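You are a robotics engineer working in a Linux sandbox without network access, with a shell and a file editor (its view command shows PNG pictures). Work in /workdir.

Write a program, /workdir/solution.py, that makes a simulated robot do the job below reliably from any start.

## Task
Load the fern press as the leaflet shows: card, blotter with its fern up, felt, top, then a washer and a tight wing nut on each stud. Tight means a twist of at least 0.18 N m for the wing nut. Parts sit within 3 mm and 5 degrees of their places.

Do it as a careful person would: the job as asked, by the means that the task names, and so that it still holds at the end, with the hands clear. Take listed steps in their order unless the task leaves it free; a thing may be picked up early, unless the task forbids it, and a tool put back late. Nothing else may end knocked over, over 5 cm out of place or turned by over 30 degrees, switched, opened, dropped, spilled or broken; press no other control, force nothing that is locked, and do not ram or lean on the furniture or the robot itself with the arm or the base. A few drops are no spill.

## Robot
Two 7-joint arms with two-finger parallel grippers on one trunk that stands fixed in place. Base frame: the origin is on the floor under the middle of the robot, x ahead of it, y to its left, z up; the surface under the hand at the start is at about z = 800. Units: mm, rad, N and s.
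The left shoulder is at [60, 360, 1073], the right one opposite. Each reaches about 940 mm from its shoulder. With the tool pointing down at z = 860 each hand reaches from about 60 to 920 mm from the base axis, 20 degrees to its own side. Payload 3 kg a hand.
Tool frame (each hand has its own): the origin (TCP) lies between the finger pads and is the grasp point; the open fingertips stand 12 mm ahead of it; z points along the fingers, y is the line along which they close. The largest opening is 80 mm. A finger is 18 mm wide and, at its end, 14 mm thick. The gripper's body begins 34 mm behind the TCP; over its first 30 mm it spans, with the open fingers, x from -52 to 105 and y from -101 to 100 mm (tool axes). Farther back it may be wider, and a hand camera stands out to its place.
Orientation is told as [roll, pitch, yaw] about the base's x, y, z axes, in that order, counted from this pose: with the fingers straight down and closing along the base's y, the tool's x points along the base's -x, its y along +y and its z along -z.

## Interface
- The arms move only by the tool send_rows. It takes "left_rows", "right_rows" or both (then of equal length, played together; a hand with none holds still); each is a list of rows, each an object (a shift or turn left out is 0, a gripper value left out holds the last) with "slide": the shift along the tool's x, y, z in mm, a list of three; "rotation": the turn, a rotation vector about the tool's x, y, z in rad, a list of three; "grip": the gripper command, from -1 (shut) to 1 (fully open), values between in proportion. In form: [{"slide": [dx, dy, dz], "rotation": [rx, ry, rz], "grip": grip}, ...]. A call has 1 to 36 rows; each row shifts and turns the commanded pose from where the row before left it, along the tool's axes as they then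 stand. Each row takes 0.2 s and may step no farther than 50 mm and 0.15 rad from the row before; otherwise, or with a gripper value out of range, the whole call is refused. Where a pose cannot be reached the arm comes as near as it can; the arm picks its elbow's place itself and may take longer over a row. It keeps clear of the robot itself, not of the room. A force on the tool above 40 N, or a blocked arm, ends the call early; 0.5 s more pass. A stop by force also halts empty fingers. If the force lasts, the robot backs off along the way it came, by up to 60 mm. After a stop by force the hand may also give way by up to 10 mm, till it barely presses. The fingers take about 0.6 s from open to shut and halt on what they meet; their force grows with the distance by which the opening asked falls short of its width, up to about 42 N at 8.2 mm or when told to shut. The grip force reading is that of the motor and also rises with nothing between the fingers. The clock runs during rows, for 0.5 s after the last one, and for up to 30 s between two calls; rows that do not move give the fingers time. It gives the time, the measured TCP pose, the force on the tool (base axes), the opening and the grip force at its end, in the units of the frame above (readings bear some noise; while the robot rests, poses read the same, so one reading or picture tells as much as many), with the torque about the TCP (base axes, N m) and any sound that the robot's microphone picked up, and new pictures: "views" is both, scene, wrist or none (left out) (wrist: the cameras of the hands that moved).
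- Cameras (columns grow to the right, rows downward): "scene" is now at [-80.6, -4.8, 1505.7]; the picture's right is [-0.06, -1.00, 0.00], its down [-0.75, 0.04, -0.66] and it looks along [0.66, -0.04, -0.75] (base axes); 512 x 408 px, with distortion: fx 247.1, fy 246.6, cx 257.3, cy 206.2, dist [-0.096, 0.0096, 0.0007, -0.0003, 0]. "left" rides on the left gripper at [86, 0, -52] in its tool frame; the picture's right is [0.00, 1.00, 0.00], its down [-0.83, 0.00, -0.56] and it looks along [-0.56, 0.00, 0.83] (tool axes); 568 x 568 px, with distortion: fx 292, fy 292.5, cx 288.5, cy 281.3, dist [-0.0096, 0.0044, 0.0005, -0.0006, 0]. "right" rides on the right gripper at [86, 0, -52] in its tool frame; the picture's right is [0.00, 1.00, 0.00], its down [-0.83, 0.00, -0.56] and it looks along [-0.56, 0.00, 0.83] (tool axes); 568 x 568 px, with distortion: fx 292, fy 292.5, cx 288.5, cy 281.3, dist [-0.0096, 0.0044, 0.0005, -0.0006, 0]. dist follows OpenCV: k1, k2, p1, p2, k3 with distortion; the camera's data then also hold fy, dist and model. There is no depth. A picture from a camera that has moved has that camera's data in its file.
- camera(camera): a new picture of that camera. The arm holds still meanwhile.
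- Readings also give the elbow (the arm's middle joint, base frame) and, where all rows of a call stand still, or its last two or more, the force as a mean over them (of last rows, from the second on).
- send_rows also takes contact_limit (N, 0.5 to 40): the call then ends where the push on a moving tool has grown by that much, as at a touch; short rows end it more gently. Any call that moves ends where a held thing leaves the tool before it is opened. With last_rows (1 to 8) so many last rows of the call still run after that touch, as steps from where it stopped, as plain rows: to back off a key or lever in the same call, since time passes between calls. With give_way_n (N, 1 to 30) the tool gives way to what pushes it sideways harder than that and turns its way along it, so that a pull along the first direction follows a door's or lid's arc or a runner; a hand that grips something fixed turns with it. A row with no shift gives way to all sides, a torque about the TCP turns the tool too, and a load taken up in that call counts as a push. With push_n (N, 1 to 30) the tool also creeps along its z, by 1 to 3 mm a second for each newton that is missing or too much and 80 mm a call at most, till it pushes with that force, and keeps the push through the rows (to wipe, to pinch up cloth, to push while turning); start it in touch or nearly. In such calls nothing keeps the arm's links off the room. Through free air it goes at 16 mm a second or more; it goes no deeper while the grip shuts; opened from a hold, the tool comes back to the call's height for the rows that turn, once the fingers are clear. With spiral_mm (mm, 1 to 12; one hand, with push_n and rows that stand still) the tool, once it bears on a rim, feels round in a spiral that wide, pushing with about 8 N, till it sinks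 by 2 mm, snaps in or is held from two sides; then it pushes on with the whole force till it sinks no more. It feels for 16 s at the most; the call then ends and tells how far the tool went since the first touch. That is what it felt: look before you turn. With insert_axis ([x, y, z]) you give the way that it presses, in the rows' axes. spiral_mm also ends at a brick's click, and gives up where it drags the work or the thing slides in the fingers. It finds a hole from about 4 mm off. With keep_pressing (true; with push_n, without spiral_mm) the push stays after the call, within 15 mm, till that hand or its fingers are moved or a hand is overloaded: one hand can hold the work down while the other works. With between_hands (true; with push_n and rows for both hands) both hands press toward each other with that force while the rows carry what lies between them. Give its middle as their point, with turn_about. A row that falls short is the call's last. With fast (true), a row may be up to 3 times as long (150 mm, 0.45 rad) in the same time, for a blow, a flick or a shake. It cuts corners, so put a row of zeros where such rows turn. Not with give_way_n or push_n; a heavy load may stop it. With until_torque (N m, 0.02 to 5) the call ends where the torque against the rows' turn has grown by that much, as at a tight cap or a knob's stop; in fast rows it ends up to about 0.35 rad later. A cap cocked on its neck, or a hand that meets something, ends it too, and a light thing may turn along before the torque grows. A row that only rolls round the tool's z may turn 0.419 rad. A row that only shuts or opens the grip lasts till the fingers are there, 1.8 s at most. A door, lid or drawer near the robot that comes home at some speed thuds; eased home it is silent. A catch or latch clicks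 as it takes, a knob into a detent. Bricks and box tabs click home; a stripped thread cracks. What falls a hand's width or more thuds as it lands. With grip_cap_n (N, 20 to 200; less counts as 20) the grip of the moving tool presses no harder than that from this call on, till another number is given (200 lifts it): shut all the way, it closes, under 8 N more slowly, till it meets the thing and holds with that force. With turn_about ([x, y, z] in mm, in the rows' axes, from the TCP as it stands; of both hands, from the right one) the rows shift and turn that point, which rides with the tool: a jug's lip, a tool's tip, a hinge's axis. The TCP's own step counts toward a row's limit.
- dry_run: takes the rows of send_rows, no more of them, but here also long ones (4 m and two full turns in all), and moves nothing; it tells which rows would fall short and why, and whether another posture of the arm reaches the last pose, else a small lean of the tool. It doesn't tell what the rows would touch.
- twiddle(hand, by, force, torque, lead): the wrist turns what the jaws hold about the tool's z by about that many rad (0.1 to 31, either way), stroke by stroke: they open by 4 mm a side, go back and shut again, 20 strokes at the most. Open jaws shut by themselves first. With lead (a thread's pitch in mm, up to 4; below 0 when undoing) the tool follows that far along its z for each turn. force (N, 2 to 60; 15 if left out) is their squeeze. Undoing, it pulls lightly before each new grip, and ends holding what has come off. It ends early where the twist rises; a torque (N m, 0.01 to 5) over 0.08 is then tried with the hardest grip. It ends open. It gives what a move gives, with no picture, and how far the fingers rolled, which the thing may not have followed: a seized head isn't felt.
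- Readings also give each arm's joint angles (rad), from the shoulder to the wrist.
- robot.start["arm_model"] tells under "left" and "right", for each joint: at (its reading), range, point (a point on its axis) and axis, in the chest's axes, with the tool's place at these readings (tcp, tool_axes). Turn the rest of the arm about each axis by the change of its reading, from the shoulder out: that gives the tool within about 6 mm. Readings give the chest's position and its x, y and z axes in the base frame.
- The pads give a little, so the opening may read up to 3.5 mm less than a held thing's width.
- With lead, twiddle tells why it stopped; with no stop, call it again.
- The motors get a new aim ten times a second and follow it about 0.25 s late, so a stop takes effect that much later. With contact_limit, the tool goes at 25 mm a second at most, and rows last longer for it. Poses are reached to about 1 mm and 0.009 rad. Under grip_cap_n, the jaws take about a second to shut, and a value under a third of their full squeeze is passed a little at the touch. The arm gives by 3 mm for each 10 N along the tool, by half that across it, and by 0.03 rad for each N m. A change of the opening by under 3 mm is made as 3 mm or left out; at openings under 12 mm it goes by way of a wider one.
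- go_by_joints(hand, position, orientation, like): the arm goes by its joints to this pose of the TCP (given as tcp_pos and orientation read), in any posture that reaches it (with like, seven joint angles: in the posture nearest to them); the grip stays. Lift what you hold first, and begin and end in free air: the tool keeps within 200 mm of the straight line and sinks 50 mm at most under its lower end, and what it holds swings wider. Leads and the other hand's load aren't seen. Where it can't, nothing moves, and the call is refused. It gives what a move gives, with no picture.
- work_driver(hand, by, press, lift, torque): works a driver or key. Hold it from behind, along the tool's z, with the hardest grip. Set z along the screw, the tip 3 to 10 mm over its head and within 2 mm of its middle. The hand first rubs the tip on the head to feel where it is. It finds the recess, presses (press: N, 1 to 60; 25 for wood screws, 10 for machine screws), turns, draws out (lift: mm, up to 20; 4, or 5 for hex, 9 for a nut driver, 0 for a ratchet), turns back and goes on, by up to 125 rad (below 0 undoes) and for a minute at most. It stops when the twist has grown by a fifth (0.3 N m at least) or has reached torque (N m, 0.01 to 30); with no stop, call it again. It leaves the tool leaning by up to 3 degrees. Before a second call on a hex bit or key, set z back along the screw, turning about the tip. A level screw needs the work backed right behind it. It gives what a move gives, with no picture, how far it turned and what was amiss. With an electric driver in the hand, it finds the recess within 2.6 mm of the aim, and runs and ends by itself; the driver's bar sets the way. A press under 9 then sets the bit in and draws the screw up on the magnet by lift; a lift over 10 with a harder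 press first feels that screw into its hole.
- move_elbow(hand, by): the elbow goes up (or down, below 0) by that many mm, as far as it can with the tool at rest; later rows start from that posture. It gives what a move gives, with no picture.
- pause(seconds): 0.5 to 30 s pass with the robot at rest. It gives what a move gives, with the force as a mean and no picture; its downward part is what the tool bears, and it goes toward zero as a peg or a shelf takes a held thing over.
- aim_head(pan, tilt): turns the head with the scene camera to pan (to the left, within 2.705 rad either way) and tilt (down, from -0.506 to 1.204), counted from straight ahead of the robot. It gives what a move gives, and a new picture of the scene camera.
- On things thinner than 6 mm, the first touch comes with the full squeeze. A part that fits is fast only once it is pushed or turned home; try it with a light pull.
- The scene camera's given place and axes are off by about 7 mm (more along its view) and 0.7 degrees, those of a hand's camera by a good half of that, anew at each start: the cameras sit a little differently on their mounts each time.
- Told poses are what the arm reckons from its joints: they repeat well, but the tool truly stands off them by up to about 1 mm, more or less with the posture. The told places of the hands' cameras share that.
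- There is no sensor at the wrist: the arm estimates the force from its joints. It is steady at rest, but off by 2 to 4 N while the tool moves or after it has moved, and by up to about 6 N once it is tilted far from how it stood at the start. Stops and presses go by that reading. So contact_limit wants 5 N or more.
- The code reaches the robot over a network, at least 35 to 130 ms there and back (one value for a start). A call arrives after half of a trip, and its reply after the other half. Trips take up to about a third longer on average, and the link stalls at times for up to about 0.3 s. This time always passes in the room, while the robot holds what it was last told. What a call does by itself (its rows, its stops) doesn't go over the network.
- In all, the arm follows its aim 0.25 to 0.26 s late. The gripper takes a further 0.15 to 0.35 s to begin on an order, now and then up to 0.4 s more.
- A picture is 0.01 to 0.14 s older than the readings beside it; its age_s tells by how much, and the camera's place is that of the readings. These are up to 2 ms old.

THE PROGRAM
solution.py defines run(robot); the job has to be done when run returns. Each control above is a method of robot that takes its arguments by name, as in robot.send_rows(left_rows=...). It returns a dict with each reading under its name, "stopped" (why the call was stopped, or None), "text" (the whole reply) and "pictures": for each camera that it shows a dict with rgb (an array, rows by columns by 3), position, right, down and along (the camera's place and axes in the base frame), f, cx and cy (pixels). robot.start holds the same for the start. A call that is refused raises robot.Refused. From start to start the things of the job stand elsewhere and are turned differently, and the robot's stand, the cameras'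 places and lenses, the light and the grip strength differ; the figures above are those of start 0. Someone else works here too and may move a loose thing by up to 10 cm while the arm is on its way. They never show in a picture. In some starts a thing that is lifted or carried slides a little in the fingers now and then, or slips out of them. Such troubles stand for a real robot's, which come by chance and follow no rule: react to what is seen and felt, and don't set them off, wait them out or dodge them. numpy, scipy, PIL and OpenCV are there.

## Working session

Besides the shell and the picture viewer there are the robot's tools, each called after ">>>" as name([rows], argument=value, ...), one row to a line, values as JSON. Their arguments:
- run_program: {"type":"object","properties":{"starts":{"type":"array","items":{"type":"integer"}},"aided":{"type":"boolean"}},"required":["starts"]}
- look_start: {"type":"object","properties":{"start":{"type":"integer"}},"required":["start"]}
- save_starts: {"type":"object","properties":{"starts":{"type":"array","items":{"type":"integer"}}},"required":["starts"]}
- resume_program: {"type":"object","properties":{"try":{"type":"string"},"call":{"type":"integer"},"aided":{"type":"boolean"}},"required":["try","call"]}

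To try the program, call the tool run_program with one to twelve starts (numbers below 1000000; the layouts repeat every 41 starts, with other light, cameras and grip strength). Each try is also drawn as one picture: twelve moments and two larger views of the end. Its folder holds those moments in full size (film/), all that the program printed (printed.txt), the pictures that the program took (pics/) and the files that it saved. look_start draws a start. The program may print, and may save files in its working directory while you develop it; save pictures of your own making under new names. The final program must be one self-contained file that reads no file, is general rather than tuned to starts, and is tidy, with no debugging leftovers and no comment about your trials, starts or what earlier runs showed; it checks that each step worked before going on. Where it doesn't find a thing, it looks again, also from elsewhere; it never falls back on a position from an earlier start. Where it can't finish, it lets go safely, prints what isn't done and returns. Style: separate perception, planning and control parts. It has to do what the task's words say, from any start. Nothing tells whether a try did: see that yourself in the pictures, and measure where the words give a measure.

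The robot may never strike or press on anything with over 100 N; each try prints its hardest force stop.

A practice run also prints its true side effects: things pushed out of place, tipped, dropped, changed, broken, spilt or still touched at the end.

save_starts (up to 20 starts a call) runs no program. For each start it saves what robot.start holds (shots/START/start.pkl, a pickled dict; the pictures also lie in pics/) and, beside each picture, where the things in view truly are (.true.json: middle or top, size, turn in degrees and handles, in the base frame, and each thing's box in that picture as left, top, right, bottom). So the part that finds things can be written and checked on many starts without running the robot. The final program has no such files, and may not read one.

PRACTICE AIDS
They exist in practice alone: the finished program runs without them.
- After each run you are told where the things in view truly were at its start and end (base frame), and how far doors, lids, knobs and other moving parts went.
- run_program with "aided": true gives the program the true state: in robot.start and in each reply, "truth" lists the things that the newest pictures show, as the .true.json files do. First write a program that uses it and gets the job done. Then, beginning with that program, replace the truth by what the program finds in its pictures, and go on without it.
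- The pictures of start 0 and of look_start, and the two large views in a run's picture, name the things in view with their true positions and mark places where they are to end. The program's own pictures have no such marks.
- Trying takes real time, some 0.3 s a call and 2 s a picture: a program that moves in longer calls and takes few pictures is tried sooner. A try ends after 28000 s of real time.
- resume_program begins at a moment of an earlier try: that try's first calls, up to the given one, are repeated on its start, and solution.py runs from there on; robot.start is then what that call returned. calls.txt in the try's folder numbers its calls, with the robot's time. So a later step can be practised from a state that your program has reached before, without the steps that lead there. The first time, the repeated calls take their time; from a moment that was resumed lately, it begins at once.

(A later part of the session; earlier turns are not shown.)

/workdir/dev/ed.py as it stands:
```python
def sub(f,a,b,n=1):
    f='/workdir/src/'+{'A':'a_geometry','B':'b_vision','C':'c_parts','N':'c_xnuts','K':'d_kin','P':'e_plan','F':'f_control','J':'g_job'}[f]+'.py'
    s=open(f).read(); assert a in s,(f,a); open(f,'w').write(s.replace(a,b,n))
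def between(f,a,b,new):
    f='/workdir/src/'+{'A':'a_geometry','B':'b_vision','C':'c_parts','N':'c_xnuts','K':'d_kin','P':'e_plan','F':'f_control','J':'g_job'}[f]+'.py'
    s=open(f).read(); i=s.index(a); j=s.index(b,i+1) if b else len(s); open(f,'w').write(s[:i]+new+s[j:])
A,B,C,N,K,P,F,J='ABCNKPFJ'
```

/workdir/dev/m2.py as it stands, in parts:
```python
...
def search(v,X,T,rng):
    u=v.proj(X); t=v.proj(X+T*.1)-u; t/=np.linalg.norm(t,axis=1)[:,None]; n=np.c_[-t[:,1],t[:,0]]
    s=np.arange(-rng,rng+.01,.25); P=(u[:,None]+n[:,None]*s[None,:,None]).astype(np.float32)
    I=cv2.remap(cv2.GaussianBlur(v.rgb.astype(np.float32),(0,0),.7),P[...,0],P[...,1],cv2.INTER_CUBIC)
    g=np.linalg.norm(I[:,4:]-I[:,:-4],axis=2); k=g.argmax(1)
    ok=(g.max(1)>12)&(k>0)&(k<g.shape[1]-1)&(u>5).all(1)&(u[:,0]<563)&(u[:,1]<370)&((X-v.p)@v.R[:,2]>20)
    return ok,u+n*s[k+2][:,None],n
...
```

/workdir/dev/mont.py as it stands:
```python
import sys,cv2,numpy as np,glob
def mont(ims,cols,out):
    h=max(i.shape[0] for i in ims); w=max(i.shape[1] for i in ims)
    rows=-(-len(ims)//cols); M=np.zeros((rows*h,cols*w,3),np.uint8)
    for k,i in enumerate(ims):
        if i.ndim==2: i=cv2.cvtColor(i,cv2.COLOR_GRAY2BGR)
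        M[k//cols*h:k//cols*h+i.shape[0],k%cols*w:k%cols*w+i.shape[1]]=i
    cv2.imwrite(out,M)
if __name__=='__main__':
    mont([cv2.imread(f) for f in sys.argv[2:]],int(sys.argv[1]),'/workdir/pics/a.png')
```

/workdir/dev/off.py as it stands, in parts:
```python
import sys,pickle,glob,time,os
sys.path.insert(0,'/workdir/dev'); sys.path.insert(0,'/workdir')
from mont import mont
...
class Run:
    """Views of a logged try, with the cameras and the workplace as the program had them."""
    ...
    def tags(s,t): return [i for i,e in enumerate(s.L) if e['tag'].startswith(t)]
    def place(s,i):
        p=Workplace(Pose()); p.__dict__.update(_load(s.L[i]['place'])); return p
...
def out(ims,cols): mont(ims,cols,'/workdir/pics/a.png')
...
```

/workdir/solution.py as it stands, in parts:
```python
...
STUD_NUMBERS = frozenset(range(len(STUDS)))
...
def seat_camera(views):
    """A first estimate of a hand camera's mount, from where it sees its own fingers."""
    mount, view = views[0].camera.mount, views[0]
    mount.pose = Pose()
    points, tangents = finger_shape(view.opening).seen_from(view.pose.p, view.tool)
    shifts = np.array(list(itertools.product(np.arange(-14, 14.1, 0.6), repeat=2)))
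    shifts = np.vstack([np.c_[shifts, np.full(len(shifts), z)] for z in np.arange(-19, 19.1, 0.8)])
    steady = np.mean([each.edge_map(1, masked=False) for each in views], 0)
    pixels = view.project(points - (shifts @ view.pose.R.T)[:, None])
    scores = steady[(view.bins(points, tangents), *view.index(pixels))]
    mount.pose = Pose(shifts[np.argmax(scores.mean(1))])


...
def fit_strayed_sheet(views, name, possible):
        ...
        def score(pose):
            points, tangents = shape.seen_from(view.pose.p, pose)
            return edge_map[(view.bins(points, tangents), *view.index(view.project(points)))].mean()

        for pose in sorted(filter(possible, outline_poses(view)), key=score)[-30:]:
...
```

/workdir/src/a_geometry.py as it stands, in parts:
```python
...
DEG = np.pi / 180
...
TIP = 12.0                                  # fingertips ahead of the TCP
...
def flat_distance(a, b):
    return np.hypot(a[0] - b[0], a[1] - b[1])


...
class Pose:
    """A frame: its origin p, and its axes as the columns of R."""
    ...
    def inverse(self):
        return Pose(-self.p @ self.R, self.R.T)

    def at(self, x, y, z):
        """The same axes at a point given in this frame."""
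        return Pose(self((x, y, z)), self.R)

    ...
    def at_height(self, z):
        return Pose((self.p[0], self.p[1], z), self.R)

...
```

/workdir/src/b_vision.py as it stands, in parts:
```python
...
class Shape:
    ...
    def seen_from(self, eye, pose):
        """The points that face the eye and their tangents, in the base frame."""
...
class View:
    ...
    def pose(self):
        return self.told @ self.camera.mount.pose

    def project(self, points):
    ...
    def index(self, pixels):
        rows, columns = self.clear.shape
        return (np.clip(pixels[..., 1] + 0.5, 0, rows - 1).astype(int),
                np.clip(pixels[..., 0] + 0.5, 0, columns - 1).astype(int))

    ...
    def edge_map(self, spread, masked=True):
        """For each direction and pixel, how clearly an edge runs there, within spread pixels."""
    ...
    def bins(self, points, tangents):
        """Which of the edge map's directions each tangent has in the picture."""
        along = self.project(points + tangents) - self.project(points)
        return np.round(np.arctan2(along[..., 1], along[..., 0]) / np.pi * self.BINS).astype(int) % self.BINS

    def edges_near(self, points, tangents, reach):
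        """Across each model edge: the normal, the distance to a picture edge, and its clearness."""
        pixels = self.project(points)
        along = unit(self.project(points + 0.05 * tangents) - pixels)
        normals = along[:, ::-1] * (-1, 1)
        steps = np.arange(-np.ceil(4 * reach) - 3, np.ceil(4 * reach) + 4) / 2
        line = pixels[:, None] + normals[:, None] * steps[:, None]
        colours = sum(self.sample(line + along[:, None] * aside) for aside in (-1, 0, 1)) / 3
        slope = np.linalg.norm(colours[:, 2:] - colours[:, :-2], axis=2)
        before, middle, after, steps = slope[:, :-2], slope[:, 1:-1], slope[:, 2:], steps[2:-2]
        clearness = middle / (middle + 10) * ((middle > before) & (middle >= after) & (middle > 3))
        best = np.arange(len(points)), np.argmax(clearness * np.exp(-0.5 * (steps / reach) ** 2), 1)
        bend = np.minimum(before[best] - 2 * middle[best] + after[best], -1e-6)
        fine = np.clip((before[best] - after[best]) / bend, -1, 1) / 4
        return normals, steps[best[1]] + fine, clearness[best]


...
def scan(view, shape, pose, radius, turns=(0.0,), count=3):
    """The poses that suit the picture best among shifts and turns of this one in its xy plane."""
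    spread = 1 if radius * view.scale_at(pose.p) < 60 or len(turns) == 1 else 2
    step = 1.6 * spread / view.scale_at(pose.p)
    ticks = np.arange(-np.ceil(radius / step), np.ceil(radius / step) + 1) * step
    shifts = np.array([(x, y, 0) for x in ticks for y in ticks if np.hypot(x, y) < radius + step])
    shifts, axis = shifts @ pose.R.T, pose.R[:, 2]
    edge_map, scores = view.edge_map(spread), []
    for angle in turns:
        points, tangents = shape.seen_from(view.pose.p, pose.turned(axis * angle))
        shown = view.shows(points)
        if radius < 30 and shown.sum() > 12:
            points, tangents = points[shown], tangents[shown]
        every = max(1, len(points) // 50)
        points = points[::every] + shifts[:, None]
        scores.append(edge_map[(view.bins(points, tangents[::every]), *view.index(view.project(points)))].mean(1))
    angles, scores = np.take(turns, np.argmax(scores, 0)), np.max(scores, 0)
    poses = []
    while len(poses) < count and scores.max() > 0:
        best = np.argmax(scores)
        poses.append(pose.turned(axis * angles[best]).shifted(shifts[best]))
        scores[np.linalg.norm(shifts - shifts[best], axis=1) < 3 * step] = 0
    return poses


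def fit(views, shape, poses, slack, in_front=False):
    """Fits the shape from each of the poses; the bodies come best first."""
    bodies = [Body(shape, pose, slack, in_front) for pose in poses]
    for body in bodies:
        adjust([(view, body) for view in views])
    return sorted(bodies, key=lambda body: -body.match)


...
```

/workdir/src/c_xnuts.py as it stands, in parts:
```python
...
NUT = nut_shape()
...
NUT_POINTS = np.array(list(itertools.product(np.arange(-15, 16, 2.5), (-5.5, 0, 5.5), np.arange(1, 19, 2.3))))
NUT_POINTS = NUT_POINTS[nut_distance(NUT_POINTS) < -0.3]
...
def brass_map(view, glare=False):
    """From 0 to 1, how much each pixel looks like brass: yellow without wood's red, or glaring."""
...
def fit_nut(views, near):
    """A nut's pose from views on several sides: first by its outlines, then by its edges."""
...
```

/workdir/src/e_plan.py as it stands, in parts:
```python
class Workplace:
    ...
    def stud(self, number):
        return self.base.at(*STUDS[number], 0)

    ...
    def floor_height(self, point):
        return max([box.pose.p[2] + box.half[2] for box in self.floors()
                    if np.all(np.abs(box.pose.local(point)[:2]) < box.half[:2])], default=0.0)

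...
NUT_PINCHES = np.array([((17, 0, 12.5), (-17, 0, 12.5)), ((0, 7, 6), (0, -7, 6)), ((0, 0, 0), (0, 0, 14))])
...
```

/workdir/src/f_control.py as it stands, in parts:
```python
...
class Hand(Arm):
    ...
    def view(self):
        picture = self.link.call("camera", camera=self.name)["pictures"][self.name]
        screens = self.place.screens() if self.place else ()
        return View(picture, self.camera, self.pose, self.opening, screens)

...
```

```bash
cd /workdir && python3 - <<'EOF'
import sys; sys.path.insert(0,'/workdir/dev')
from ed import *
if 'def edge_scores' not in open('/workdir/src/b_vision.py').read():
  sub(B,'''    def edges_near(self, points, tangents, reach):''','''    def edge_scores(self, edge_map, points, tangents, shifts):
        """For each shift of some model edges, how well they lie on those of the edge map."""
        scores = []
        for some in np.array_split(shifts, len(shifts) // 1000 + 1):        # to save memory
            moved = points + some[:, None]
            scores.append(edge_map[(self.bins(moved, tangents), *self.index(self.project(moved)))].sum(1))
        return np.concatenate(scores) / max(len(points), 1)

    def edges_near(self, points, tangents, reach):''')
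  sub(B,'''        points = points[::every] + shifts[:, None]
        scores.append(edge_map[(view.bins(points, tangents[::every]), *view.index(view.project(points)))].mean(1))
''','''        scores.append(view.edge_scores(edge_map, points[::every], tangents[::every], shifts))
''')
  sub(C,'''    pixels = view.project(points - (shifts @ view.pose.R.T)[:, None])
    scores = steady[(view.bins(points, tangents), *view.index(pixels))]
    mount.pose = Pose(shifts[np.argmax(scores.mean(1))])
''','''    mount.pose = Pose(shifts[np.argmax(view.edge_scores(steady, points, tangents, -shifts @ view.pose.R.T))])
''')
  sub(C,'''            points, tangents = shape.seen_from(view.pose.p, pose)
            return edge_map[(view.bins(points, tangents), *view.index(view.project(points)))].mean()
''','''            return view.edge_scores(edge_map, *shape.seen_from(view.pose.p, pose), np.zeros((1, 3)))[0]
''')
EOF
python3 dev/mem.py; for s in runs/032_*; do echo "== ${s: -4}"; grep -E -B1 -A1 "nut in hand" $s/out.txt | sed -E 's/^[0-9]+s r[0-9]+ //; s/ +/ /g; s/; the comm.*//; s/\(.* hand\): the held thing left the tool/LEFT/' | grep -v '^--' | cut -c1-90; done | head -150
```

```text
seat peak MB 135 2.2s
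[ 2.2 -0.8 -0.6]
calibrate peak MB 135 3.5s
fit_nut peak MB 119 2.8s
0.7955390334572491
fit_washer peak MB 79 3.5s
0.5222222222222223
washer_spots peak MB 60 3.0s
brass_spots peak MB 20 0.0s
strayed_top peak MB 59 9.1s
wide base peak MB 59 0.9s
strayed sheet peak MB 74 10.1s
== 1000
#315 [84] nut 0.76 [60.1 95.7 6.2] tilt 91 roll -1
#322 [85] nut in hand 0.85 op 29.2/30.5 lean 91 -> 92
#325 !! probe<set_down ['stopped in row 6 LEFT
#333 [88] nut 0.76 [-112.2 157. 5.6] tilt 90 roll -18
#340 [89] nut in hand 0.82 op 32.0/34.0 lean 90 -> 90
#352 [92] nut 0.88 [41.9 44.6 41.7] tilt 1 roll -0
#382 [98] nut 0.80 [-134. -9.7 6.5] tilt 91 roll 1
#389 [99] nut in hand 0.83 op 33.0/34.0 lean 91 -> 91
#390 !! set_down<turn_nut ['heard: thud', 'stopped in row 15 LEFT
#425 [115] nut 0.90 [-116.7 26.3 21.5] tilt 159 roll 19
#432 [116] nut in hand 0.46 op 13.2/14.0 lean 161 -> 158
#444 [119] nut 0.00 [-99.9 167.6 12.3] tilt 4 roll -4
#472 [132] nut 0.79 [ -46.5 -163.7 6.4] tilt 90 roll -1
#479 [133] nut in hand 0.61 op 32.5/34.0 lean 90 -> 92
#491 [136] nut 0.87 [ 44.3 -49.9 42.6] tilt 1 roll 1
#522 [142] nut 0.84 [-85. 196.1 9.2] tilt 118 roll 1
#529 [143] nut in hand 0.93 op 33.0/34.0 lean 118 -> 119
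#540 [146] nut 0.89 [-104.7 165.6 9.6] tilt 119 roll -1
#547 [147] nut in hand 0.66 op 32.8/34.0 lean 119 -> 119
#558 [150] nut 0.85 [-103.5 166.2 9.5] tilt 119 roll -1
#567 [151] nut in hand 0.63 op 32.8/34.0 lean 118 -> 119
#578 [154] nut 0.77 [-102.2 170.5 5.5] tilt 91 roll -17
#585 [155] nut in hand 0.17 op 31.8/34.0 lean 91 -> 92
#586 !! set_down<turn_nut ['stopped in row 1 LEFT
#601 [162] nut 0.82 [-103. 159.2 9.6] tilt 119 roll 1
#608 [163] nut in hand 0.75 op 32.8/34.0 lean 119 -> 119
#619 [166] nut 0.77 [-101.8 171.4 5.7] tilt 90 roll -18
#626 [167] nut in hand 0.88 op 31.8/34.0 lean 90 -> 89
#629 !! probe<set_down ['stopped in row 11 LEFT
#664 [176] nut 0.80 [-164.1 -316.6 -3.5] tilt 91 roll -17
#673 [177] nut in hand 0.47 op 14.5/14.0 lean -172 -> 177
#684 [180] nut 0.83 [-100.8 158.3 5.4] tilt 89 roll 18
#691 [181] nut in hand 0.91 op 31.8/34.0 lean 89 -> 89
#702 [184] nut 0.76 [49. 22.5 41.4] tilt 2 roll 1
#709 [185] nut in hand 0.78 op 33.0/34.0 lean -1 -> 2
#720 [188] nut 0.77 [45.8 48.6 41.6] tilt 2 roll 2
== 1001
#307 [84] nut 0.85 [ -64.8 -181.9 6.2] tilt 90 roll -0
#316 [85] nut in hand 0.91 op 33.0/34.0 lean 90 -> 89
#327 [88] nut 0.91 [ 48.3 -49.5 42.7] tilt 1 roll 1
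#356 [94] nut 0.85 [-120.6 142.2 6.7] tilt 90 roll -1
#366 [95] nut in hand 0.91 op 32.7/34.0 lean 105 -> 105
#378 [98] nut 0.91 [46.8 55.4 42.4] tilt 1 roll -1
#408 [104] nut 0.85 [-127.6 -202.1 7. ] tilt 90 roll 1
#415 [105] nut in hand 0.86 op 33.0/34.0 lean 90 -> 90
#428 [108] nut 0.89 [ 48.7 -50.9 42.6] tilt 1 roll -1
== 1002
#354 [100] nut 0.86 [ -6.1 137.6 9.7] tilt 119 roll 1
#363 [101] nut in hand 0.61 op 32.8/34.0 lean -119 -> -123
#374 [104] nut 0.84 [-108.5 161.8 9.2] tilt 118 roll -2
#381 [105] nut in hand 0.85 op 32.8/34.0 lean 118 -> 119
#392 [108] nut 0.85 [-104.2 165.7 9.7] tilt 119 roll 1
#400 [109] nut in hand 0.54 op 32.8/34.0 lean 120 -> 123
#411 [112] nut 0.85 [-98.8 168.4 5.9] tilt 90 roll -18
#418 [113] nut in hand 0.81 op 31.9/34.0 lean 90 -> 90
#429 [116] nut 0.77 [45.1 50.1 41.9] tilt 0 roll 0
#458 [122] nut 0.83 [ -53.3 -204.9 7.1] tilt 90 roll 0
#466 [123] nut in hand 0.91 op 32.8/34.0 lean 90 -> 90
#477 [126] nut 0.87 [ 43.9 -50.7 42.4] tilt 1 roll 0
#505 [132] nut 0.78 [-126.5 -215.6 6.1] tilt 91 roll -0
#514 [133] nut in hand 0.85 op 32.8/34.0 lean 91 -> 89
#525 [136] nut 0.85 [44.7 50.7 42.3] tilt 1 roll 0
== 1003
#326 [85] nut 0.83 [ 92.8 -132.1 6.5] tilt 89 roll -1
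#334 [86] nut in hand 0.81 op 14.4/14.0 lean 0 -> -150
#345 [89] nut 0.87 [-110.8 -260.3 6.2] tilt 90 roll 17
#352 [90] nut in hand 0.88 op 31.8/34.0 lean -90 -> -91
#363 [93] nut 0.90 [-110.4 -249.7 6.2] tilt 90 roll 17
#370 [94] nut in hand 0.92 op 31.8/34.0 lean 90 -> 90
#371 !! set_down<turn_nut ['stopped in row 3 LEFT
#423 [107] nut 0.86 [ -57.1 -208.9 6.5] tilt 90 roll -0
#432 [108] nut in hand 0.93 op 33.0/34.0 lean 90 -> 91
#444 [111] nut 0.90 [ 44.9 -50.4 42.8] tilt 2 roll -0
#506 [123] nut 0.91 [-110.9 -269.8 6.6] tilt 91 roll -18
#515 [124] nut in hand 0.96 op 31.8/34.0 lean 91 -> 89
#516 !! set_down<turn_nut ['stopped in row 3 LEFT
== 1004
== 1005
#306 [85] nut 0.83 [-136.4 135.8 5.9] tilt 90 roll 0
#313 [86] nut in hand 0.91 op 32.9/34.0 lean 90 -> 90
#325 [89] nut 0.76 [44.9 49.9 42. ] tilt 1 roll -0
#355 [95] nut 0.84 [-115.8 -221.9 7.1] tilt 91 roll 1
#363 [96] nut in hand 0.88 op 32.9/34.0 lean 91 -> 90
#375 [99] nut 0.74 [ 44.5 -49.2 42.8] tilt 1 roll -1
#402 [105] nut 0.82 [ 167. -258.8 -2.1] tilt 87 roll -20
#409 [106] nut in hand 0.21 op 2.6/32.1 lean 87 -> 88
#415 !! close_views<inspect_nut ['heard: thud']
#512 [153] nut 0.80 [ 72. -61.8 49.3] tilt 89 roll -19
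#519 [154] nut in hand 0.91 op 31.8/34.0 lean 89 -> 89
#531 [157] nut 0.93 [ 44.7 -50.9 42.6] tilt 1 roll 1
== 1006
#342 [90] nut 0.90 [-166.7 -140.6 -2.4] tilt 87 roll -20
#350 [91] nut in hand 0.26 op 18.0/28.6 lean 85 -> 83
#361 [94] nut 0.86 [-104.8 168.5 6.4] tilt 90 roll 17
#368 [95] nut in hand 0.94 op 31.9/34.0 lean 90 -> 90
#380 [98] nut 0.88 [45.6 49.3 42.3] tilt 1 roll -0
#409 [104] nut 0.84 [ 154.3 -235.8 4.3] tilt 130 roll 0
#418 [105] nut in hand 0.22 op 8.6/31.8 lean 149 -> 149
#430 [108] nut 0.84 [-112.7 -155.2 6.5] tilt 90 roll -18
#437 [109] nut in hand 0.75 op 31.9/34.0 lean 91 -> 90
#449 [112] nut 0.84 [ 44.9 -50.3 42.8] tilt 1 roll -0
== 1007
#364 [101] nut 0.85 [-100.2 180. 6.4] tilt 90 roll 17
#371 [102] nut in hand 0.78 op 31.7/34.0 lean 90 -> 92
#383 [105] nut 0.91 [44.8 50.8 42.6] tilt 1 roll 1
#416 [111] nut 0.87 [ -99.9 -220.2 6.6] tilt 90 roll 0
#424 [112] nut in hand 0.86 op 32.6/34.0 lean 90 -> 90
#435 [115] nut 0.92 [ 45.3 -50.4 42.6] tilt 1 roll 1
#503 [127] nut 0.88 [-159. -302.6 -2.2] tilt 85 roll 23
#510 [128] nut in hand 0.28 op 13.1/14.0 lean -0 -> 33
#521 [131] nut 0.89 [-114. -160.2 6.5] tilt 90 roll 18
#528 [132] nut in hand 0.80 op 31.7/34.0 lean 90 -> 90
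#529 !! set_down<turn_nut ['heard: thud', 'stopped in row 30 LEFT
#556 [145] nut 0.86 [ -45.7 -182.3 6.6] tilt 91 roll -17
#564 [146] nut in hand 0.81 op 31.7/34.0 lean 91 -> 89
#576 [149] nut 0.85 [ 45.1 -51.1 42.5] tilt 0 roll -0
== 1008
#369 [97] nut 0.75 [-69.1 84.5 6.1] tilt 90 roll 17
#376 [98] nut in hand 0.79 op 31.8/34.0 lean 105 -> 106
#378 !! set_down<turn_nut ['heard: thud', 'stopped in row 4 LEFT
#407 [111] nut 0.74 [72.9 61.3 48.8] tilt 89 roll -17
#414 [112] nut in hand 0.87 op 31.8/34.0 lean 89 -> 90
#425 [115] nut 0.76 [43.5 50.1 42.1] tilt 1 roll -0
#452 [121] nut 0.77 [-113.1 132.2 6.2] tilt 90 roll 18
#461 [122] nut in hand 0.86 op 31.8/34.0 lean -90 -> -90
#472 [125] nut 0.81 [-110.6 160. 5.8] tilt 89 roll 17
#479 [126] nut in hand 0.71 op 31.8/34.0 lean 89 -> 92
#491 [129] nut 0.80 [44.1 50.2 42.1] tilt 1 roll 0
#520 [135] nut 0.83 [-137.5 -176.5 5.8] tilt 90 roll 18
#528 [136] nut in hand 0.82 op 32.0/34.0 lean 90 -> 89
#540 [139] nut 0.86 [ 44.3 -51. 42.1] tilt 1 roll 0
#568 [145] nut 0.87 [-142.7 -260.1 6. ] tilt 90 roll -18
#576 [146] nut in hand 0.67 op 31.8/34.0 lean 90 -> 91
#587 [149] nut 0.88 [ 44.6 -50.8 42.1] tilt 1 roll 0
== 1009
#303 [84] nut 0.78 [-60.7 121.8 5.9] tilt 90 roll 0
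#310 [85] nut in hand 0.83 op 33.1/34.0 lean 91 -> 90
#323 [88] nut 0.88 [44.7 49.9 41.8] tilt 1 roll -1
#356 [94] nut 0.83 [ -73.1 -145.6 6.7] tilt 90 roll 1
#363 [95] nut in hand 0.82 op 32.8/34.0 lean 90 -> 91
#375 [98] nut 0.83 [ 45. -50.4 42.2] tilt 1 roll 0
#409 [104] nut 0.89 [-155.5 8.2 1.1] tilt 98 roll 29
#418 [105] nut in hand 0.49 op 14.0/14.0 lean -164 -> -150
#429 [108] nut 0.83 [-97.2 164.9 5.7] tilt 90 roll 17
#436 [109] nut in hand 0.90 op 32.0/34.0 lean 90 -> 90
#447 [112] nut 0.87 [45.5 50.2 42.1] tilt 0 roll 0
#477 [118] nut 0.77 [-129.7 -208.7 6.6] tilt 92 roll -19
#484 [119] nut in hand 0.44 op 14.8/14.0 lean 177 -> -165
#495 [122] nut 0.79 [-110. -169.8 6.2] tilt 90 roll 16
```

```bash
cd /workdir && cat > dev/n5.py <<'EOF'
from off import *
import re
for d in sorted(glob.glob('/workdir/runs/032_*')+glob.glob('/workdir/runs/029_*')):
    if not os.path.exists(d+'/log.pkl') or '473' in d: continue
    L=open(d+'/out.txt').read().split('\n'); r=None
    for k,l in enumerate(L):
        m=re.search(r'\[(\d+)\] nut in hand ([\d.]+) op ([\d.]+)/34',l)
        if not m: continue
        r=r or Run(d.split('/')[-1]); i=int(m[1]); v=r[i]
        vs=[r[i-1],r[i-2],r[i-3]]; pl=r.place(i)
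        g=v.tool.at(0,0,25)
        nut=fit_nut(vs,g((0,0,7))).pose
        if abs(nut.tilt/DEG-90)>8: continue
        held=g.inverse()@nut
        b=fit([v],NUT,[v.tool@held],(2,2,2,.3,.2,.3),True)[0]; h=v.tool.inverse()@b.pose
        op=float(m[3]); fl=pl.floor_height(nut.p)-0.6
        print(d[-9:],i,f'roll {np.arcsin(nut.R[2,0])/DEG:4.0f} rise {np.arcsin(g.R[2,1])/DEG:3.0f} lean {np.arcsin(g.R[2,0])/DEG:3.0f} tipz {g((0,0,TIP))[2]-fl:4.1f} op {op} m {b.match:.2f} wings x',h(NUT_PINCHES[0])[:,0].round(1),'depth',(TIP-h(NUT_PINCHES[0])[:,2]).round(1),'SLIP '+re.search(r'row \d+',L[k+1])[0]+(' probe' if 'probe' in L[k+1] else '') if 'left the tool' in L[k+1] else '')
EOF
timeout 560 python3 dev/n5.py | sort -k4,4n
```

```text
_start121 102 roll  -19 rise   0 lean   0 tipz -0.5 op 32.0 m 0.81 wings x [-5.3 -6.1] depth [ 1.3 11.5] SLIP row 9 probe
_start317 116 roll  -18 rise   0 lean   0 tipz -0.3 op 31.8 m 0.81 wings x [-1.6 -1.1] depth [ 1.3 11.6] SLIP row 10 probe
_start317 88 roll  -18 rise  -0 lean  -0 tipz -0.4 op 31.8 m 0.81 wings x [-0.9 -1.1] depth [ 1.7 11.3] SLIP row 11 probe
_start530 231 roll  -18 rise   0 lean   0 tipz -0.7 op 31.7 m 0.94 wings x [-1.4 -1.6] depth [ 0.3 10.6] 
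_start568 116 roll  -18 rise   0 lean  -0 tipz  0.3 op 31.7 m 0.92 wings x [-0.3 -0.5] depth [ 1.1 11.1] 
_start633 108 roll  -18 rise   0 lean   0 tipz -0.1 op 31.9 m 0.82 wings x [-0.6 -1. ] depth [ 1.  11.4] 
_start633 118 roll  -18 rise   0 lean  -0 tipz -0.8 op 31.9 m 0.95 wings x [ 0.1 -0.4] depth [ 1.4 11.6] 
start1003 124 roll  -18 rise   0 lean  -0 tipz  0.2 op 31.8 m 0.95 wings x [-0.4 -0.9] depth [ 1.2 11.3] SLIP row 3
start1006 109 roll  -18 rise   0 lean   0 tipz  0.6 op 31.9 m 0.79 wings x [-1.3 -1.9] depth [ 1.1 11.1] 
start1008 146 roll  -18 rise   0 lean  -0 tipz -0.0 op 31.8 m 0.84 wings x [-1.1 -1.2] depth [ 1.2 11. ] 
start1027 100 roll  -18 rise   0 lean  -0 tipz -0.1 op 32.0 m 0.88 wings x [-1.  -1.6] depth [ 0.8 11.1] 
_start207 101 roll  -17 rise   0 lean  -0 tipz  0.5 op 31.7 m 0.80 wings x [ 1.  -0.6] depth [ 2.  11.5] SLIP row 11 probe
_start207 115 roll  -17 rise  -0 lean  -0 tipz -0.3 op 31.7 m 0.80 wings x [-1.2 -1.1] depth [ 1.8 11.8] 
_start568 86 roll  -17 rise   0 lean  -0 tipz  0.4 op 31.7 m 0.93 wings x [-0.2 -0.5] depth [ 1.4 11.3] 
_start672 101 roll  -17 rise   0 lean  -0 tipz  0.3 op 31.9 m 0.94 wings x [-0.7 -0.7] depth [ 0.8 11. ] 
start1000 89 roll  -17 rise  -0 lean  -0 tipz -0.9 op 32.0 m 0.78 wings x [-0.4 -0.4] depth [ 1.6 11.3] 
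start1003 94 roll  -17 rise  -0 lean  -0 tipz  0.8 op 31.8 m 0.83 wings x [-1.  -1.2] depth [ 1.3 11.2] SLIP row 3
start1007 146 roll  -17 rise   0 lean  -0 tipz  0.8 op 31.7 m 0.80 wings x [-1.  -1.4] depth [ 1.  10.9] 
start1008 112 roll  -17 rise   0 lean   0 tipz  0.9 op 31.8 m 0.87 wings x [-1.3 -1.9] depth [ 0.4 10. ] 
start1009 109 roll  -17 rise   0 lean   0 tipz -0.2 op 32.0 m 0.90 wings x [-0.9 -0.6] depth [ 1.2 11.5] 
start1027 114 roll  -17 rise   0 lean  -0 tipz  0.3 op 32.0 m 0.90 wings x [-0.9 -0.4] depth [ 0.4 10.5] 
start1003 90 roll  -16 rise   0 lean  -0 tipz  0.5 op 31.8 m 0.83 wings x [-0.5 -0.2] depth [ 1.  10.6] 
start1021 85 roll   -2 rise   0 lean  -0 tipz  0.9 op 33.0 m 0.89 wings x [-0.9 -0.5] depth [5.5 6.1] 
_start447 131 roll   -1 rise  -0 lean  15 tipz  3.2 op 32.8 m 0.82 wings x [-1.9 -1.8] depth [2.8 2.9] 
start1001 95 roll   -1 rise   0 lean  15 tipz  3.1 op 32.7 m 0.91 wings x [-0.9 -0.6] depth [3.7 3.9] 
_start121 116 roll    0 rise  -0 lean  -0 tipz  1.7 op 33.0 m 0.97 wings x [-1.5 -1.2] depth [4.8 4.9] 
_start121 126 roll   -0 rise  -0 lean  15 tipz  3.1 op 32.6 m 0.65 wings x [-1.1  0.5] depth [3.8 4.8] 
_start317 102 roll   -0 rise   0 lean   0 tipz  0.8 op 32.9 m 0.78 wings x [ 0.3 -0.2] depth [6.5 6.4] 
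_start317 84 roll    0 rise   0 lean  30 tipz  5.3 op 32.9 m 0.66 wings x [-0.7 -1. ] depth [1.4 1.2] 
_start360 100 roll    0 rise   0 lean   0 tipz  1.8 op 32.7 m 0.94 wings x [-0.1 -0.8] depth [5.1 4.6] 
_start372 121 roll   -0 rise   0 lean  -0 tipz  1.1 op 32.9 m 0.97 wings x [-0.5 -1. ] depth [5.4 5.5] 
_start447 87 roll   -0 rise  -0 lean   0 tipz  1.3 op 32.9 m 0.88 wings x [-0.7 -1.1] depth [5.6 5.2] 
_start568 96 roll   -0 rise  -0 lean   0 tipz  1.0 op 32.9 m 0.92 wings x [-1.  -1.3] depth [5.6 5.5] 
_start580 104 roll    0 rise  -0 lean   0 tipz  1.6 op 33.0 m 0.86 wings x [-1.5 -0.9] depth [5.3 5.6] 
_start580 84 roll    0 rise   0 lean   0 tipz  1.3 op 33.0 m 0.91 wings x [-1.  -0.8] depth [5.3 5.2] 
_start580 94 roll   -0 rise   0 lean   0 tipz  1.5 op 33.0 m 0.94 wings x [ 0. -1.] depth [5.7 5.2] 
start1000 99 roll    0 rise  -0 lean  -0 tipz  0.6 op 33.0 m 0.95 wings x [-1.7 -1.8] depth [5.4 5.6] SLIP row 15
start1001 105 roll   -0 rise   0 lean  -0 tipz  1.7 op 33.0 m 0.81 wings x [-0.4  0.3] depth [6.1 6.4] 
start1001 85 roll   -0 rise   0 lean   0 tipz  1.1 op 33.0 m 0.37 wings x [-0.8 -1. ] depth [4.6 6.6] 
start1002 123 roll    0 rise  -0 lean   0 tipz  2.4 op 32.8 m 0.91 wings x [-1.1 -1.3] depth [4.2 4.2] 
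start1002 133 roll   -0 rise  -0 lean  -0 tipz  2.1 op 32.8 m 0.56 wings x [-0.6 -0.8] depth [4.5 3.8] 
start1003 108 roll   -0 rise  -0 lean   0 tipz  1.3 op 33.0 m 0.90 wings x [-1.  -1.6] depth [5.1 4.8] 
start1005 86 roll   -0 rise   0 lean  -0 tipz  0.1 op 32.9 m 0.97 wings x [-0.1 -0.5] depth [6.  5.8] 
start1007 112 roll    0 rise   0 lean   0 tipz  2.0 op 32.6 m 0.91 wings x [-1.7 -1.5] depth [4.  4.1] 
start1009 85 roll    0 rise   0 lean   0 tipz  0.6 op 33.1 m 0.90 wings x [-1.  -0.7] depth [6.2 5.7] 
_start360 110 roll    1 rise   0 lean   0 tipz  0.5 op 32.9 m 0.92 wings x [-1.1 -0.9] depth [5.6 5.5] 
_start568 112 roll    1 rise  -0 lean  30 tipz  5.3 op 32.9 m 0.88 wings x [-0.6 -0. ] depth [1.6 2.6] 
start1000 133 roll    1 rise  -0 lean  -0 tipz  1.6 op 32.5 m 0.64 wings x [-0.8 -0.6] depth [6.9 3.9] 
start1005 96 roll    1 rise   0 lean   0 tipz  1.8 op 32.9 m 0.86 wings x [-0.7 -0.4] depth [5.8 6.3] 
start1009 95 roll    1 rise   0 lean   0 tipz  1.3 op 32.8 m 0.83 wings x [-0.8 -1.4] depth [5.5 4. ] 
start1021 119 roll    1 rise  -0 lean  15 tipz  2.4 op 32.8 m 0.86 wings x [-0.5 -0.7] depth [3.8 3.7] 
_start121 92 roll   17 rise   0 lean   0 tipz  0.1 op 32.0 m 0.87 wings x [-0.9 -0.9] depth [11.   0.8] SLIP row 9 probe
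_start372 139 roll   17 rise   0 lean   0 tipz  0.8 op 31.9 m 0.94 wings x [-1.  -0.9] depth [10.4  0.4] SLIP row 5
_start372 161 roll   17 rise  -0 lean  -0 tipz  0.5 op 31.9 m 0.94 wings x [-1.7 -1.7] depth [10.7  0.7] 
_start530 99 roll   17 rise  -0 lean   0 tipz -0.3 op 31.7 m 0.93 wings x [-0.7 -0.6] depth [10.8  0.6] 
_start633 98 roll   17 rise  -0 lean  15 tipz  2.7 op 31.9 m 0.80 wings x [-3.5 -7. ] depth [10.5  0.7] 
start1000 167 roll   17 rise   0 lean  -0 tipz -0.0 op 31.8 m 0.81 wings x [-1.5 -1.2] depth [11.2  1.3] SLIP row 11 probe
start1006 95 roll   17 rise   0 lean   0 tipz -0.1 op 31.9 m 0.93 wings x [-0.5 -0.3] depth [11.4  1.3] 
start1007 102 roll   17 rise   0 lean   0 tipz  0.3 op 31.7 m 0.88 wings x [-1.5 -1.5] depth [11.4  1. ] 
start1008 126 roll   17 rise   0 lean   0 tipz  0.5 op 31.8 m 0.69 wings x [-1.3 -1.7] depth [10.9  0.6] 
start1008 98 roll   17 rise   0 lean  15 tipz  2.7 op 31.8 m 0.78 wings x [-4.8 -6.7] depth [10.2  0.5] SLIP row 4
start1009 123 roll   17 rise   0 lean   0 tipz  0.6 op 32.0 m 0.77 wings x [-1.8 -1.4] depth [10.2  0.2] SLIP row 3
_start207 83 roll   18 rise   0 lean  -0 tipz -0.4 op 31.7 m 0.91 wings x [-1.1 -1.2] depth [11.3  1.3] 
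_start372 135 roll   18 rise   0 lean   0 tipz -0.6 op 31.9 m 0.94 wings x [-0.3 -0.3] depth [11.7  1.4] 
_start372 157 roll   18 rise   0 lean   0 tipz  0.5 op 31.9 m 0.88 wings x [-0.  -0.2] depth [11.2  0.8] 
_start372 192 roll   18 rise  -0 lean  -0 tipz  0.1 op 31.9 m 0.93 wings x [-1.2 -1.6] depth [11.1  1. ] 
_start447 111 roll   18 rise   0 lean   0 tipz -0.1 op 31.8 m 0.71 wings x [-0.  -1.4] depth [11.6  0.6] 
_start672 111 roll   18 rise  -0 lean   0 tipz -0.4 op 31.7 m 0.93 wings x [-1.6 -1.3] depth [11.   0.9] 
_start672 125 roll   18 rise   0 lean   0 tipz  0.1 op 31.7 m 0.91 wings x [-1.5 -0.9] depth [11.7  1.4] 
_start672 91 roll   18 rise  -0 lean  -0 tipz  0.4 op 31.7 m 0.93 wings x [-0.8 -0.7] depth [11.   1.1] 
start1000 155 roll   18 rise  -0 lean  -0 tipz -0.3 op 31.8 m 0.16 wings x [-0.7 -0.4] depth [11.4  0.7] SLIP row 1
start1000 181 roll   18 rise   0 lean   0 tipz -0.9 op 31.8 m 0.91 wings x [-0.9 -1.2] depth [11.3  1.4] 
start1002 113 roll   18 rise   0 lean   0 tipz -0.2 op 31.9 m 0.79 wings x [ 0.1 -1.4] depth [12.   1.1] 
start1007 132 roll   18 rise  -0 lean   0 tipz  0.5 op 31.7 m 0.85 wings x [-1.2 -1.3] depth [11.1  1.1] SLIP row 30
start1008 122 roll   18 rise   0 lean  -0 tipz  0.6 op 31.8 m 0.84 wings x [-0.7 -1.2] depth [10.8  0.7] 
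start1008 136 roll   18 rise   0 lean   0 tipz -0.4 op 32.0 m 0.81 wings x [-0.3 -0.5] depth [11.4  1.1] 
start1009 135 roll   18 rise   0 lean   0 tipz  0.4 op 32.0 m 0.92 wings x [-2.3 -2. ] depth [10.4  0.4] SLIP row 9 probe
start1021 99 roll   18 rise   0 lean  -0 tipz -1.0 op 31.7 m 0.82 wings x [-0.6  0. ] depth [11.5  1.8] 
start1027 86 roll   19 rise   0 lean   0 tipz -0.2 op 32.0 m 0.85 wings x [-1.3 -1.6] depth [10.9  0.6] 
_start207 97 roll   20 rise   0 lean  42 tipz  7.4 op 8.0 m 0.18 wings x [-1.6 -8.8] depth [9.8 1. ] 
```

```bash
cd /workdir && for s in runs/032_*; do echo -n "${s: -4}: "; grep -h "mounted" $s/out.txt | sed -E 's/.*(\[[0-9]+\]) mounted/\1/; s/ +/ /g; s/\[ /[/; s/ yaw.*//; s/ \[[-0-9. ]*\] tilt / t/' | tr '\n' ';'; echo; done; grep -h -A12 "is not on its stud" runs/032_start1009/out.txt | sed -E 's/ r[0-9]+ / /; s/ +/ /g' | cut -c1-120; echo; grep -h -B4 -A6 "passed its limit" runs/032_start1002/out.txt | sed -E 's/ r[0-9]+ / /; s/ +/ /g' | cut -c1-140; sed -n '/SECOND/,$p' runs/032_start1001/out.txt | sed -E 's/ r[0-9]+ / /; s/ +/ /g' | cut -c1-160
```

```text
1000: [195] 0.90 t1;[198] 0.89 t0;[202] 0.92 t1;[205] 0.74 t0;[211] 0.86 t1;[214] 0.82 t2;
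1001: [121] 0.87 t0;[124] 0.90 t0;[128] 0.90 t1;[131] 0.92 t1;[136] 0.90 t0;[139] 0.89 t1;
1002: [149] 0.89 t1;[152] 0.81 t2;[156] 0.80 t1;[159] 0.84 t2;[167] 0.81 t1;[170] 0.87 t1;
1003: [138] 0.87 t1;[141] 0.89 t1;[145] 0.90 t0;[148] 0.86 t1;[153] 0.82 t0;[156] 0.78 t1;
1004: 
1005: [170] 0.91 t0;[173] 0.87 t1;[177] 0.90 t0;[180] 0.92 t0;[185] 0.85 t2;[188] 0.80 t1;
1006: [125] 0.95 t0;[128] 0.89 t1;[132] 0.83 t1;[135] 0.88 t1;[141] 0.67 t9;[144] 0.90 t1;
1007: [156] 0.86 t1;[159] 0.87 t0;[163] 0.86 t0;[166] 0.90 t1;[172] 0.89 t0;[175] 0.66 t5;
1008: [156] 0.83 t2;[159] 0.84 t2;[163] 0.84 t0;[166] 0.85 t1;[172] 0.56 t6;[175] 0.55 t99;[195] 0.63 t12;
1009: [145] 0.90 t0;[148] 0.87 t1;[152] 0.77 t1;[155] 0.80 t1;[175] 0.78 t1;[181] 0.85 t1;[184] 0.84 t0;
1021: [129] 0.92 t1;[132] 0.91 t1;[136] 0.80 t0;[139] 0.78 t1;[144] 0.89 t1;[147] 0.88 t1;
1027: [130] 0.81 t1;[133] 0.79 t1;[137] 0.77 t1;[140] 0.87 t1;[145] 0.81 t1;[148] 0.88 t1;
1523s #896 Setback while trying to tighten all nuts: a nut is not on its stud
1534s #899 [156] press base 0.53 [675.6 -2.1 810.1] yaw -4.3 tilt 0.0
1540s #905 [159] nut 0.00 [51.6 43.7 37.6] tilt 3 roll -1
1554s #917 [165] nut 0.54 [-12.1 60.8 47.9] tilt 106 roll 62
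1583s #932 [171] nut 0.78 [100. -69.7 49.7] tilt 1 roll 1
1594s #936 [172] press base 0.73 [675.7 -2.4 811.1] yaw -5.9 tilt 0.0
1606s #940 hold [-0. 0. -2.8] [-3. -1.1 14.3]
1615s #946 [175] mounted 0.78 [0.1 0.7 5.7] tilt 1 yaw 85
1624s #951 stroke 91/91 op 13.3 [-0. -0.2 13.1] [ 2.1 -0.6 1.3] T 0.01
1632s #955 stroke 180/180 op 13.3 [ 0.2 0.1 12.8] [ 2.2 -0.9 1.4] T -0.03
1640s #959 stroke 180/180 op 13.3 [-0.2 0. 13. ] [-1. 0.4 2.6] T -0.04
1648s #963 stroke 180/180 op 13.3 [-0.3 -0.1 12.3] [-0.5 -1.7 -1.4] T 0.16
1656s #967 stroke 180/179 op 13.3 [ 0.3 -0.2 11.9] [3.1 0.3 0.2] T -0.12

340s #211 [58] held 0.84 tilt 0 [-0.3 0. 7. ] [ 0.1 -0. 0.5]
344s #213 on stud [ 0.3 -0.2 9.5]
346s #216 [59] washer on its stud 0.84 [ 583.8 -208.8 853. ] yaw 0.0 tilt 0.0
353s #222 [62] washer 0.86 [-100.1 -25.1 7.4] tilt 0
362s #228 !! probe<pick ['stopped in row 6 (right hand): the force on the tool passed its limit at 50 N (the readings are from after the sto
371s #237 [65] stud 0.80 [ 464.6 -209.4 810.4] yaw 0.0 tilt 0.0
371s #237 [65] held 0.84 tilt 0 [ 0.6 -0. 11.7] [-0.2 -0. -0.1]
379s #245 on stud [-0.2 -0.5 9.4]
382s #248 [66] washer on its stud 0.87 [ 464.1 -208.7 852.7] yaw 0.0 tilt 0.0
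395s #256 [69] washer 0.92 [-99.8 74.5 7.1] tilt 0
412s #269 [72] stud 0.80 [585.3 -90. 810.4] yaw 0.0 tilt 0.0
1672s #904 SECOND PASS
1678s #907 [133] press base 0.76 [625.1 50.7 809.5] yaw -0.6 tilt 0.0
1690s #911 hold [ 0.6 0.4 -2.5] [ 0.8 0.1 13.7]
1700s #917 [136] mounted 0.90 [ 1. 0. -2.6] tilt 0 yaw 78
1711s #924 !! screw_stroke<tighten ['stopped in row 7 (left hand): the torque grew by the amount asked; the commanded pose is now the measured one']
1711s #924 stroke 36/79 op 12.9 [ 0.6 -0.2 12.7] [ 0.4 0.7 -1.1] T 0.36
1716s #928 !! screw_stroke<tighten ['stopped in row 3 (left hand): the torque grew by the amount asked; the commanded pose is now the measured one']
1716s #928 stroke 7/51 op 12.6 [-0.2 -0.3 13.9] [1.5 1.2 0. ] T -0.03
1718s #929 hold [ 1.1 0.3 -2.5] [ 1.8 0.4 13.6]
1720s #930 hold [ 1.6 0.6 -2.6] [ 1.9 0.7 13.2]
1727s #936 [139] mounted 0.89 [ 0.8 -0.3 -2.6] tilt 1 yaw 52
1737s #941 !! screw_stroke<tighten ['stopped in row 5 (left hand): the torque grew by the amount asked; the commanded pose is now the measured one']
1737s #941 stroke 31/52 op 12.6 [-0.1 0.3 13.9] [ 0.4 -0.4 0.4] T 0.05
1743s #945 !! screw_stroke<tighten ['stopped in row 5 (left hand): the torque grew by the amount asked; the commanded pose is now the measured one']
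1743s #945 stroke 10/31 op 12.9 [-0.1 0.5 13.1] [-0.4 1. 0.4] T 0.04
1744s #946 hold [ 0.9 0.3 -2.6] [ 0.6 0.3 13.1]
1760s #951 [140] press base 0.82 [625.1 51.6 809. ] yaw -0.5 tilt 0.0
1764s #952 The press is loaded and its nuts are tight.
1776s #957 END real 10733 cpu 78 pictures 143
```

```bash
cd /workdir && python3 - <<'EOF'
import sys; sys.path.insert(0,'/workdir/dev')
from ed import *
if 'def fit_mounted_nut' not in open('/workdir/src/c_xnuts.py').read():
  open('/workdir/src/c_xnuts.py','a').write('''

def fit_mounted_nut(views, seat):
    """An upright nut somewhere on the thread over its seat, which may have shifted a little."""
    poses = [scan(view, NUT, seat.at(0, 0, lift), 10, np.arange(0, 180, 10) * DEG, 1)[0]
             for view in views for lift in (0, 2.5, 5, 7.5)]
    body = fit(views, NUT, poses, (3, 3, 3, 0, 0, 0.2))[0]
    brass = [brass_map(view, True)[view.index(view.project(body.pose(NUT_POINTS)))] for view in views]
    body.match *= min(1, np.mean(brass) / 0.5)
    return body
''')
EOF
cat > dev/n6.py <<'EOF'
from off import *
import re
for d in sorted(glob.glob('/workdir/runs/032_*')):
    if not os.path.exists(d+'/log.pkl'): continue
    r=Run(d.split('/')[-1]); o=d[-4:]
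    for l in open(d+'/out.txt'):
        m=re.search(r'\[(\d+)\] mounted ([\d.]+) (\[.*\]) tilt (\d+) yaw (\d+)',l)
        if not m: continue
        i=int(m[1]); vs=[r[i],r[i-1],r[i-2]]; pl=r.place(i)
        k=min(range(4),key=lambda k: flat_distance(pl.stud(k).p,vs[0].tool.p)); seat=pl.stud(k).at_height(pl.nut_seat)
        b=fit_mounted_nut(vs,seat); old=np.array(m[3][1:-1].split(),float)
        br=np.mean([brass_map(view, True)[view.index(view.project(b.pose(NUT_POINTS)))] for view in vs])
        o+=f' | {b.match:.2f} b{br:.2f} d{np.linalg.norm(b.pose.p-seat.p-old):.1f} z{(b.pose.p-seat.p)[2]:.1f} y{b.pose.yaw/DEG%180:.0f}/{m[5]}'
    # empty stud with washer
    i=r.tags('close_views<inspect_nut')[-1]; vs=[r[i],r[i-1],r[i-2]]; pl=r.place(i); k=min(STUD_NUMBERS-set(pl.nut_on))
    print(o, f'empty {fit_mounted_nut(vs,pl.stud(k).at_height(pl.nut_seat)).match:.2f}')
EOF
time python3 dev/n6.py
```

```text
1000 | 0.90 b0.83 d0.1 z5.0 y110/110 | 0.88 b0.86 d0.1 z4.5 y90/89 | 0.92 b0.92 d0.1 z5.2 y88/88 | 0.74 b0.82 d0.5 z5.5 y78/78 | 0.50 b0.74 d3.0 z-0.4 y22/23 | 0.49 b0.74 d3.0 z-0.5 y121/120 empty 0.22
1001 | 0.92 b0.88 d0.2 z5.2 y91/91 | 0.93 b0.90 d0.1 z5.5 y90/90 | 0.90 b0.90 d0.1 z5.7 y91/91 | 0.90 b0.86 d0.2 z5.9 y91/91 | 0.52 b0.70 d2.7 z-0.4 y80/78 | 0.52 b0.83 d2.6 z-0.6 y50/52 empty 0.08
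1002 | 0.88 b0.85 d0.2 z5.1 y88/88 | 0.83 b0.85 d0.3 z5.0 y89/89 | 0.80 b0.87 d0.1 z5.6 y87/87 | 0.85 b0.86 d0.3 z5.6 y85/84 | 0.49 b0.69 d3.0 z-0.4 y100/103 | 0.49 b0.73 d3.2 z-0.4 y49/48 empty 0.00
1003 | 0.87 b0.87 d0.2 z5.3 y89/89 | 0.89 b0.86 d0.1 z5.2 y90/90 | 0.90 b0.91 d0.1 z5.7 y88/88 | 0.89 b0.87 d0.2 z5.4 y88/88 | 0.51 b0.78 d2.4 z-0.3 y129/131 | 0.46 b0.71 d3.5 z-0.1 y19/21 empty 0.02
1005 | 0.92 b0.89 d0.0 z4.7 y89/89 | 0.87 b0.89 d0.1 z4.8 y89/90 | 0.90 b0.90 d0.1 z5.5 y88/88 | 0.92 b0.86 d0.2 z5.9 y88/87 | 0.49 b0.62 d4.0 z-0.3 y117/114 | 0.51 b0.71 d4.1 z-0.1 y15/15 empty 0.13
1006 | 0.96 b0.89 d0.1 z5.5 y90/90 | 0.89 b0.91 d0.2 z5.8 y90/90 | 0.82 b0.89 d0.2 z5.9 y89/89 | 0.89 b0.84 d0.1 z5.4 y88/88 | 0.61 b0.80 d3.2 z-1.2 y172/172 | 0.52 b0.72 d2.2 z-0.7 y30/25 empty 0.00
1007 | 0.76 b0.84 d0.3 z5.8 y90/89 | 0.89 b0.87 d0.2 z5.7 y90/90 | 0.86 b0.91 d0.2 z5.8 y86/86 | 0.87 b0.86 d0.2 z5.8 y88/89 | 0.69 b0.74 d1.1 z-0.8 y169/169 | 0.55 b0.81 d3.5 z-0.9 y71/78 empty 0.04
1008 | 0.82 b0.81 d0.3 z5.3 y101/100 | 0.78 b0.87 d0.2 z5.2 y91/90 | 0.84 b0.85 d0.1 z4.7 y88/88 | 0.89 b0.84 d0.3 z4.8 y87/87 | 0.45 b0.71 d4.4 z-0.9 y110/110 | 0.40 b0.58 d5.1 z0.4 y20/31 | 0.43 b0.55 d8.8 z2.3 y23/28 empty 0.74
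1009 | 0.89 b0.89 d0.1 z5.3 y89/89 | 0.89 b0.89 d0.2 z5.2 y90/90 | 0.76 b0.88 d0.3 z5.4 y88/88 | 0.76 b0.85 d0.2 z5.4 y85/84 | 0.76 b0.85 d0.2 z5.6 y85/85 | 0.54 b0.76 d2.9 z-0.1 y9/8 | 0.48 b0.77 d3.3 z-0.6 y29/29 empty 0.77
1021 | 0.94 b0.86 d0.2 z5.2 y91/90 | 0.91 b0.90 d0.2 z5.2 y89/89 | 0.81 b0.86 d0.1 z5.3 y90/90 | 0.76 b0.80 d0.3 z5.7 y89/89 | 0.46 b0.76 d3.1 z-0.6 y87/84 | 0.48 b0.76 d3.5 z-0.3 y130/135 empty 0.32
1027 | 0.81 b0.88 d0.4 z4.7 y91/91 | 0.79 b0.90 d0.2 z5.1 y91/91 | 0.75 b0.88 d0.2 z5.2 y92/92 | 0.85 b0.85 d0.2 z5.2 y91/91 | 0.47 b0.77 d3.1 z-0.3 y169/170 | 0.44 b0.70 d3.4 z-0.2 y98/93 empty 0.00
real	4m7.943s
user	4m3.439s
sys	0m2.808s
```

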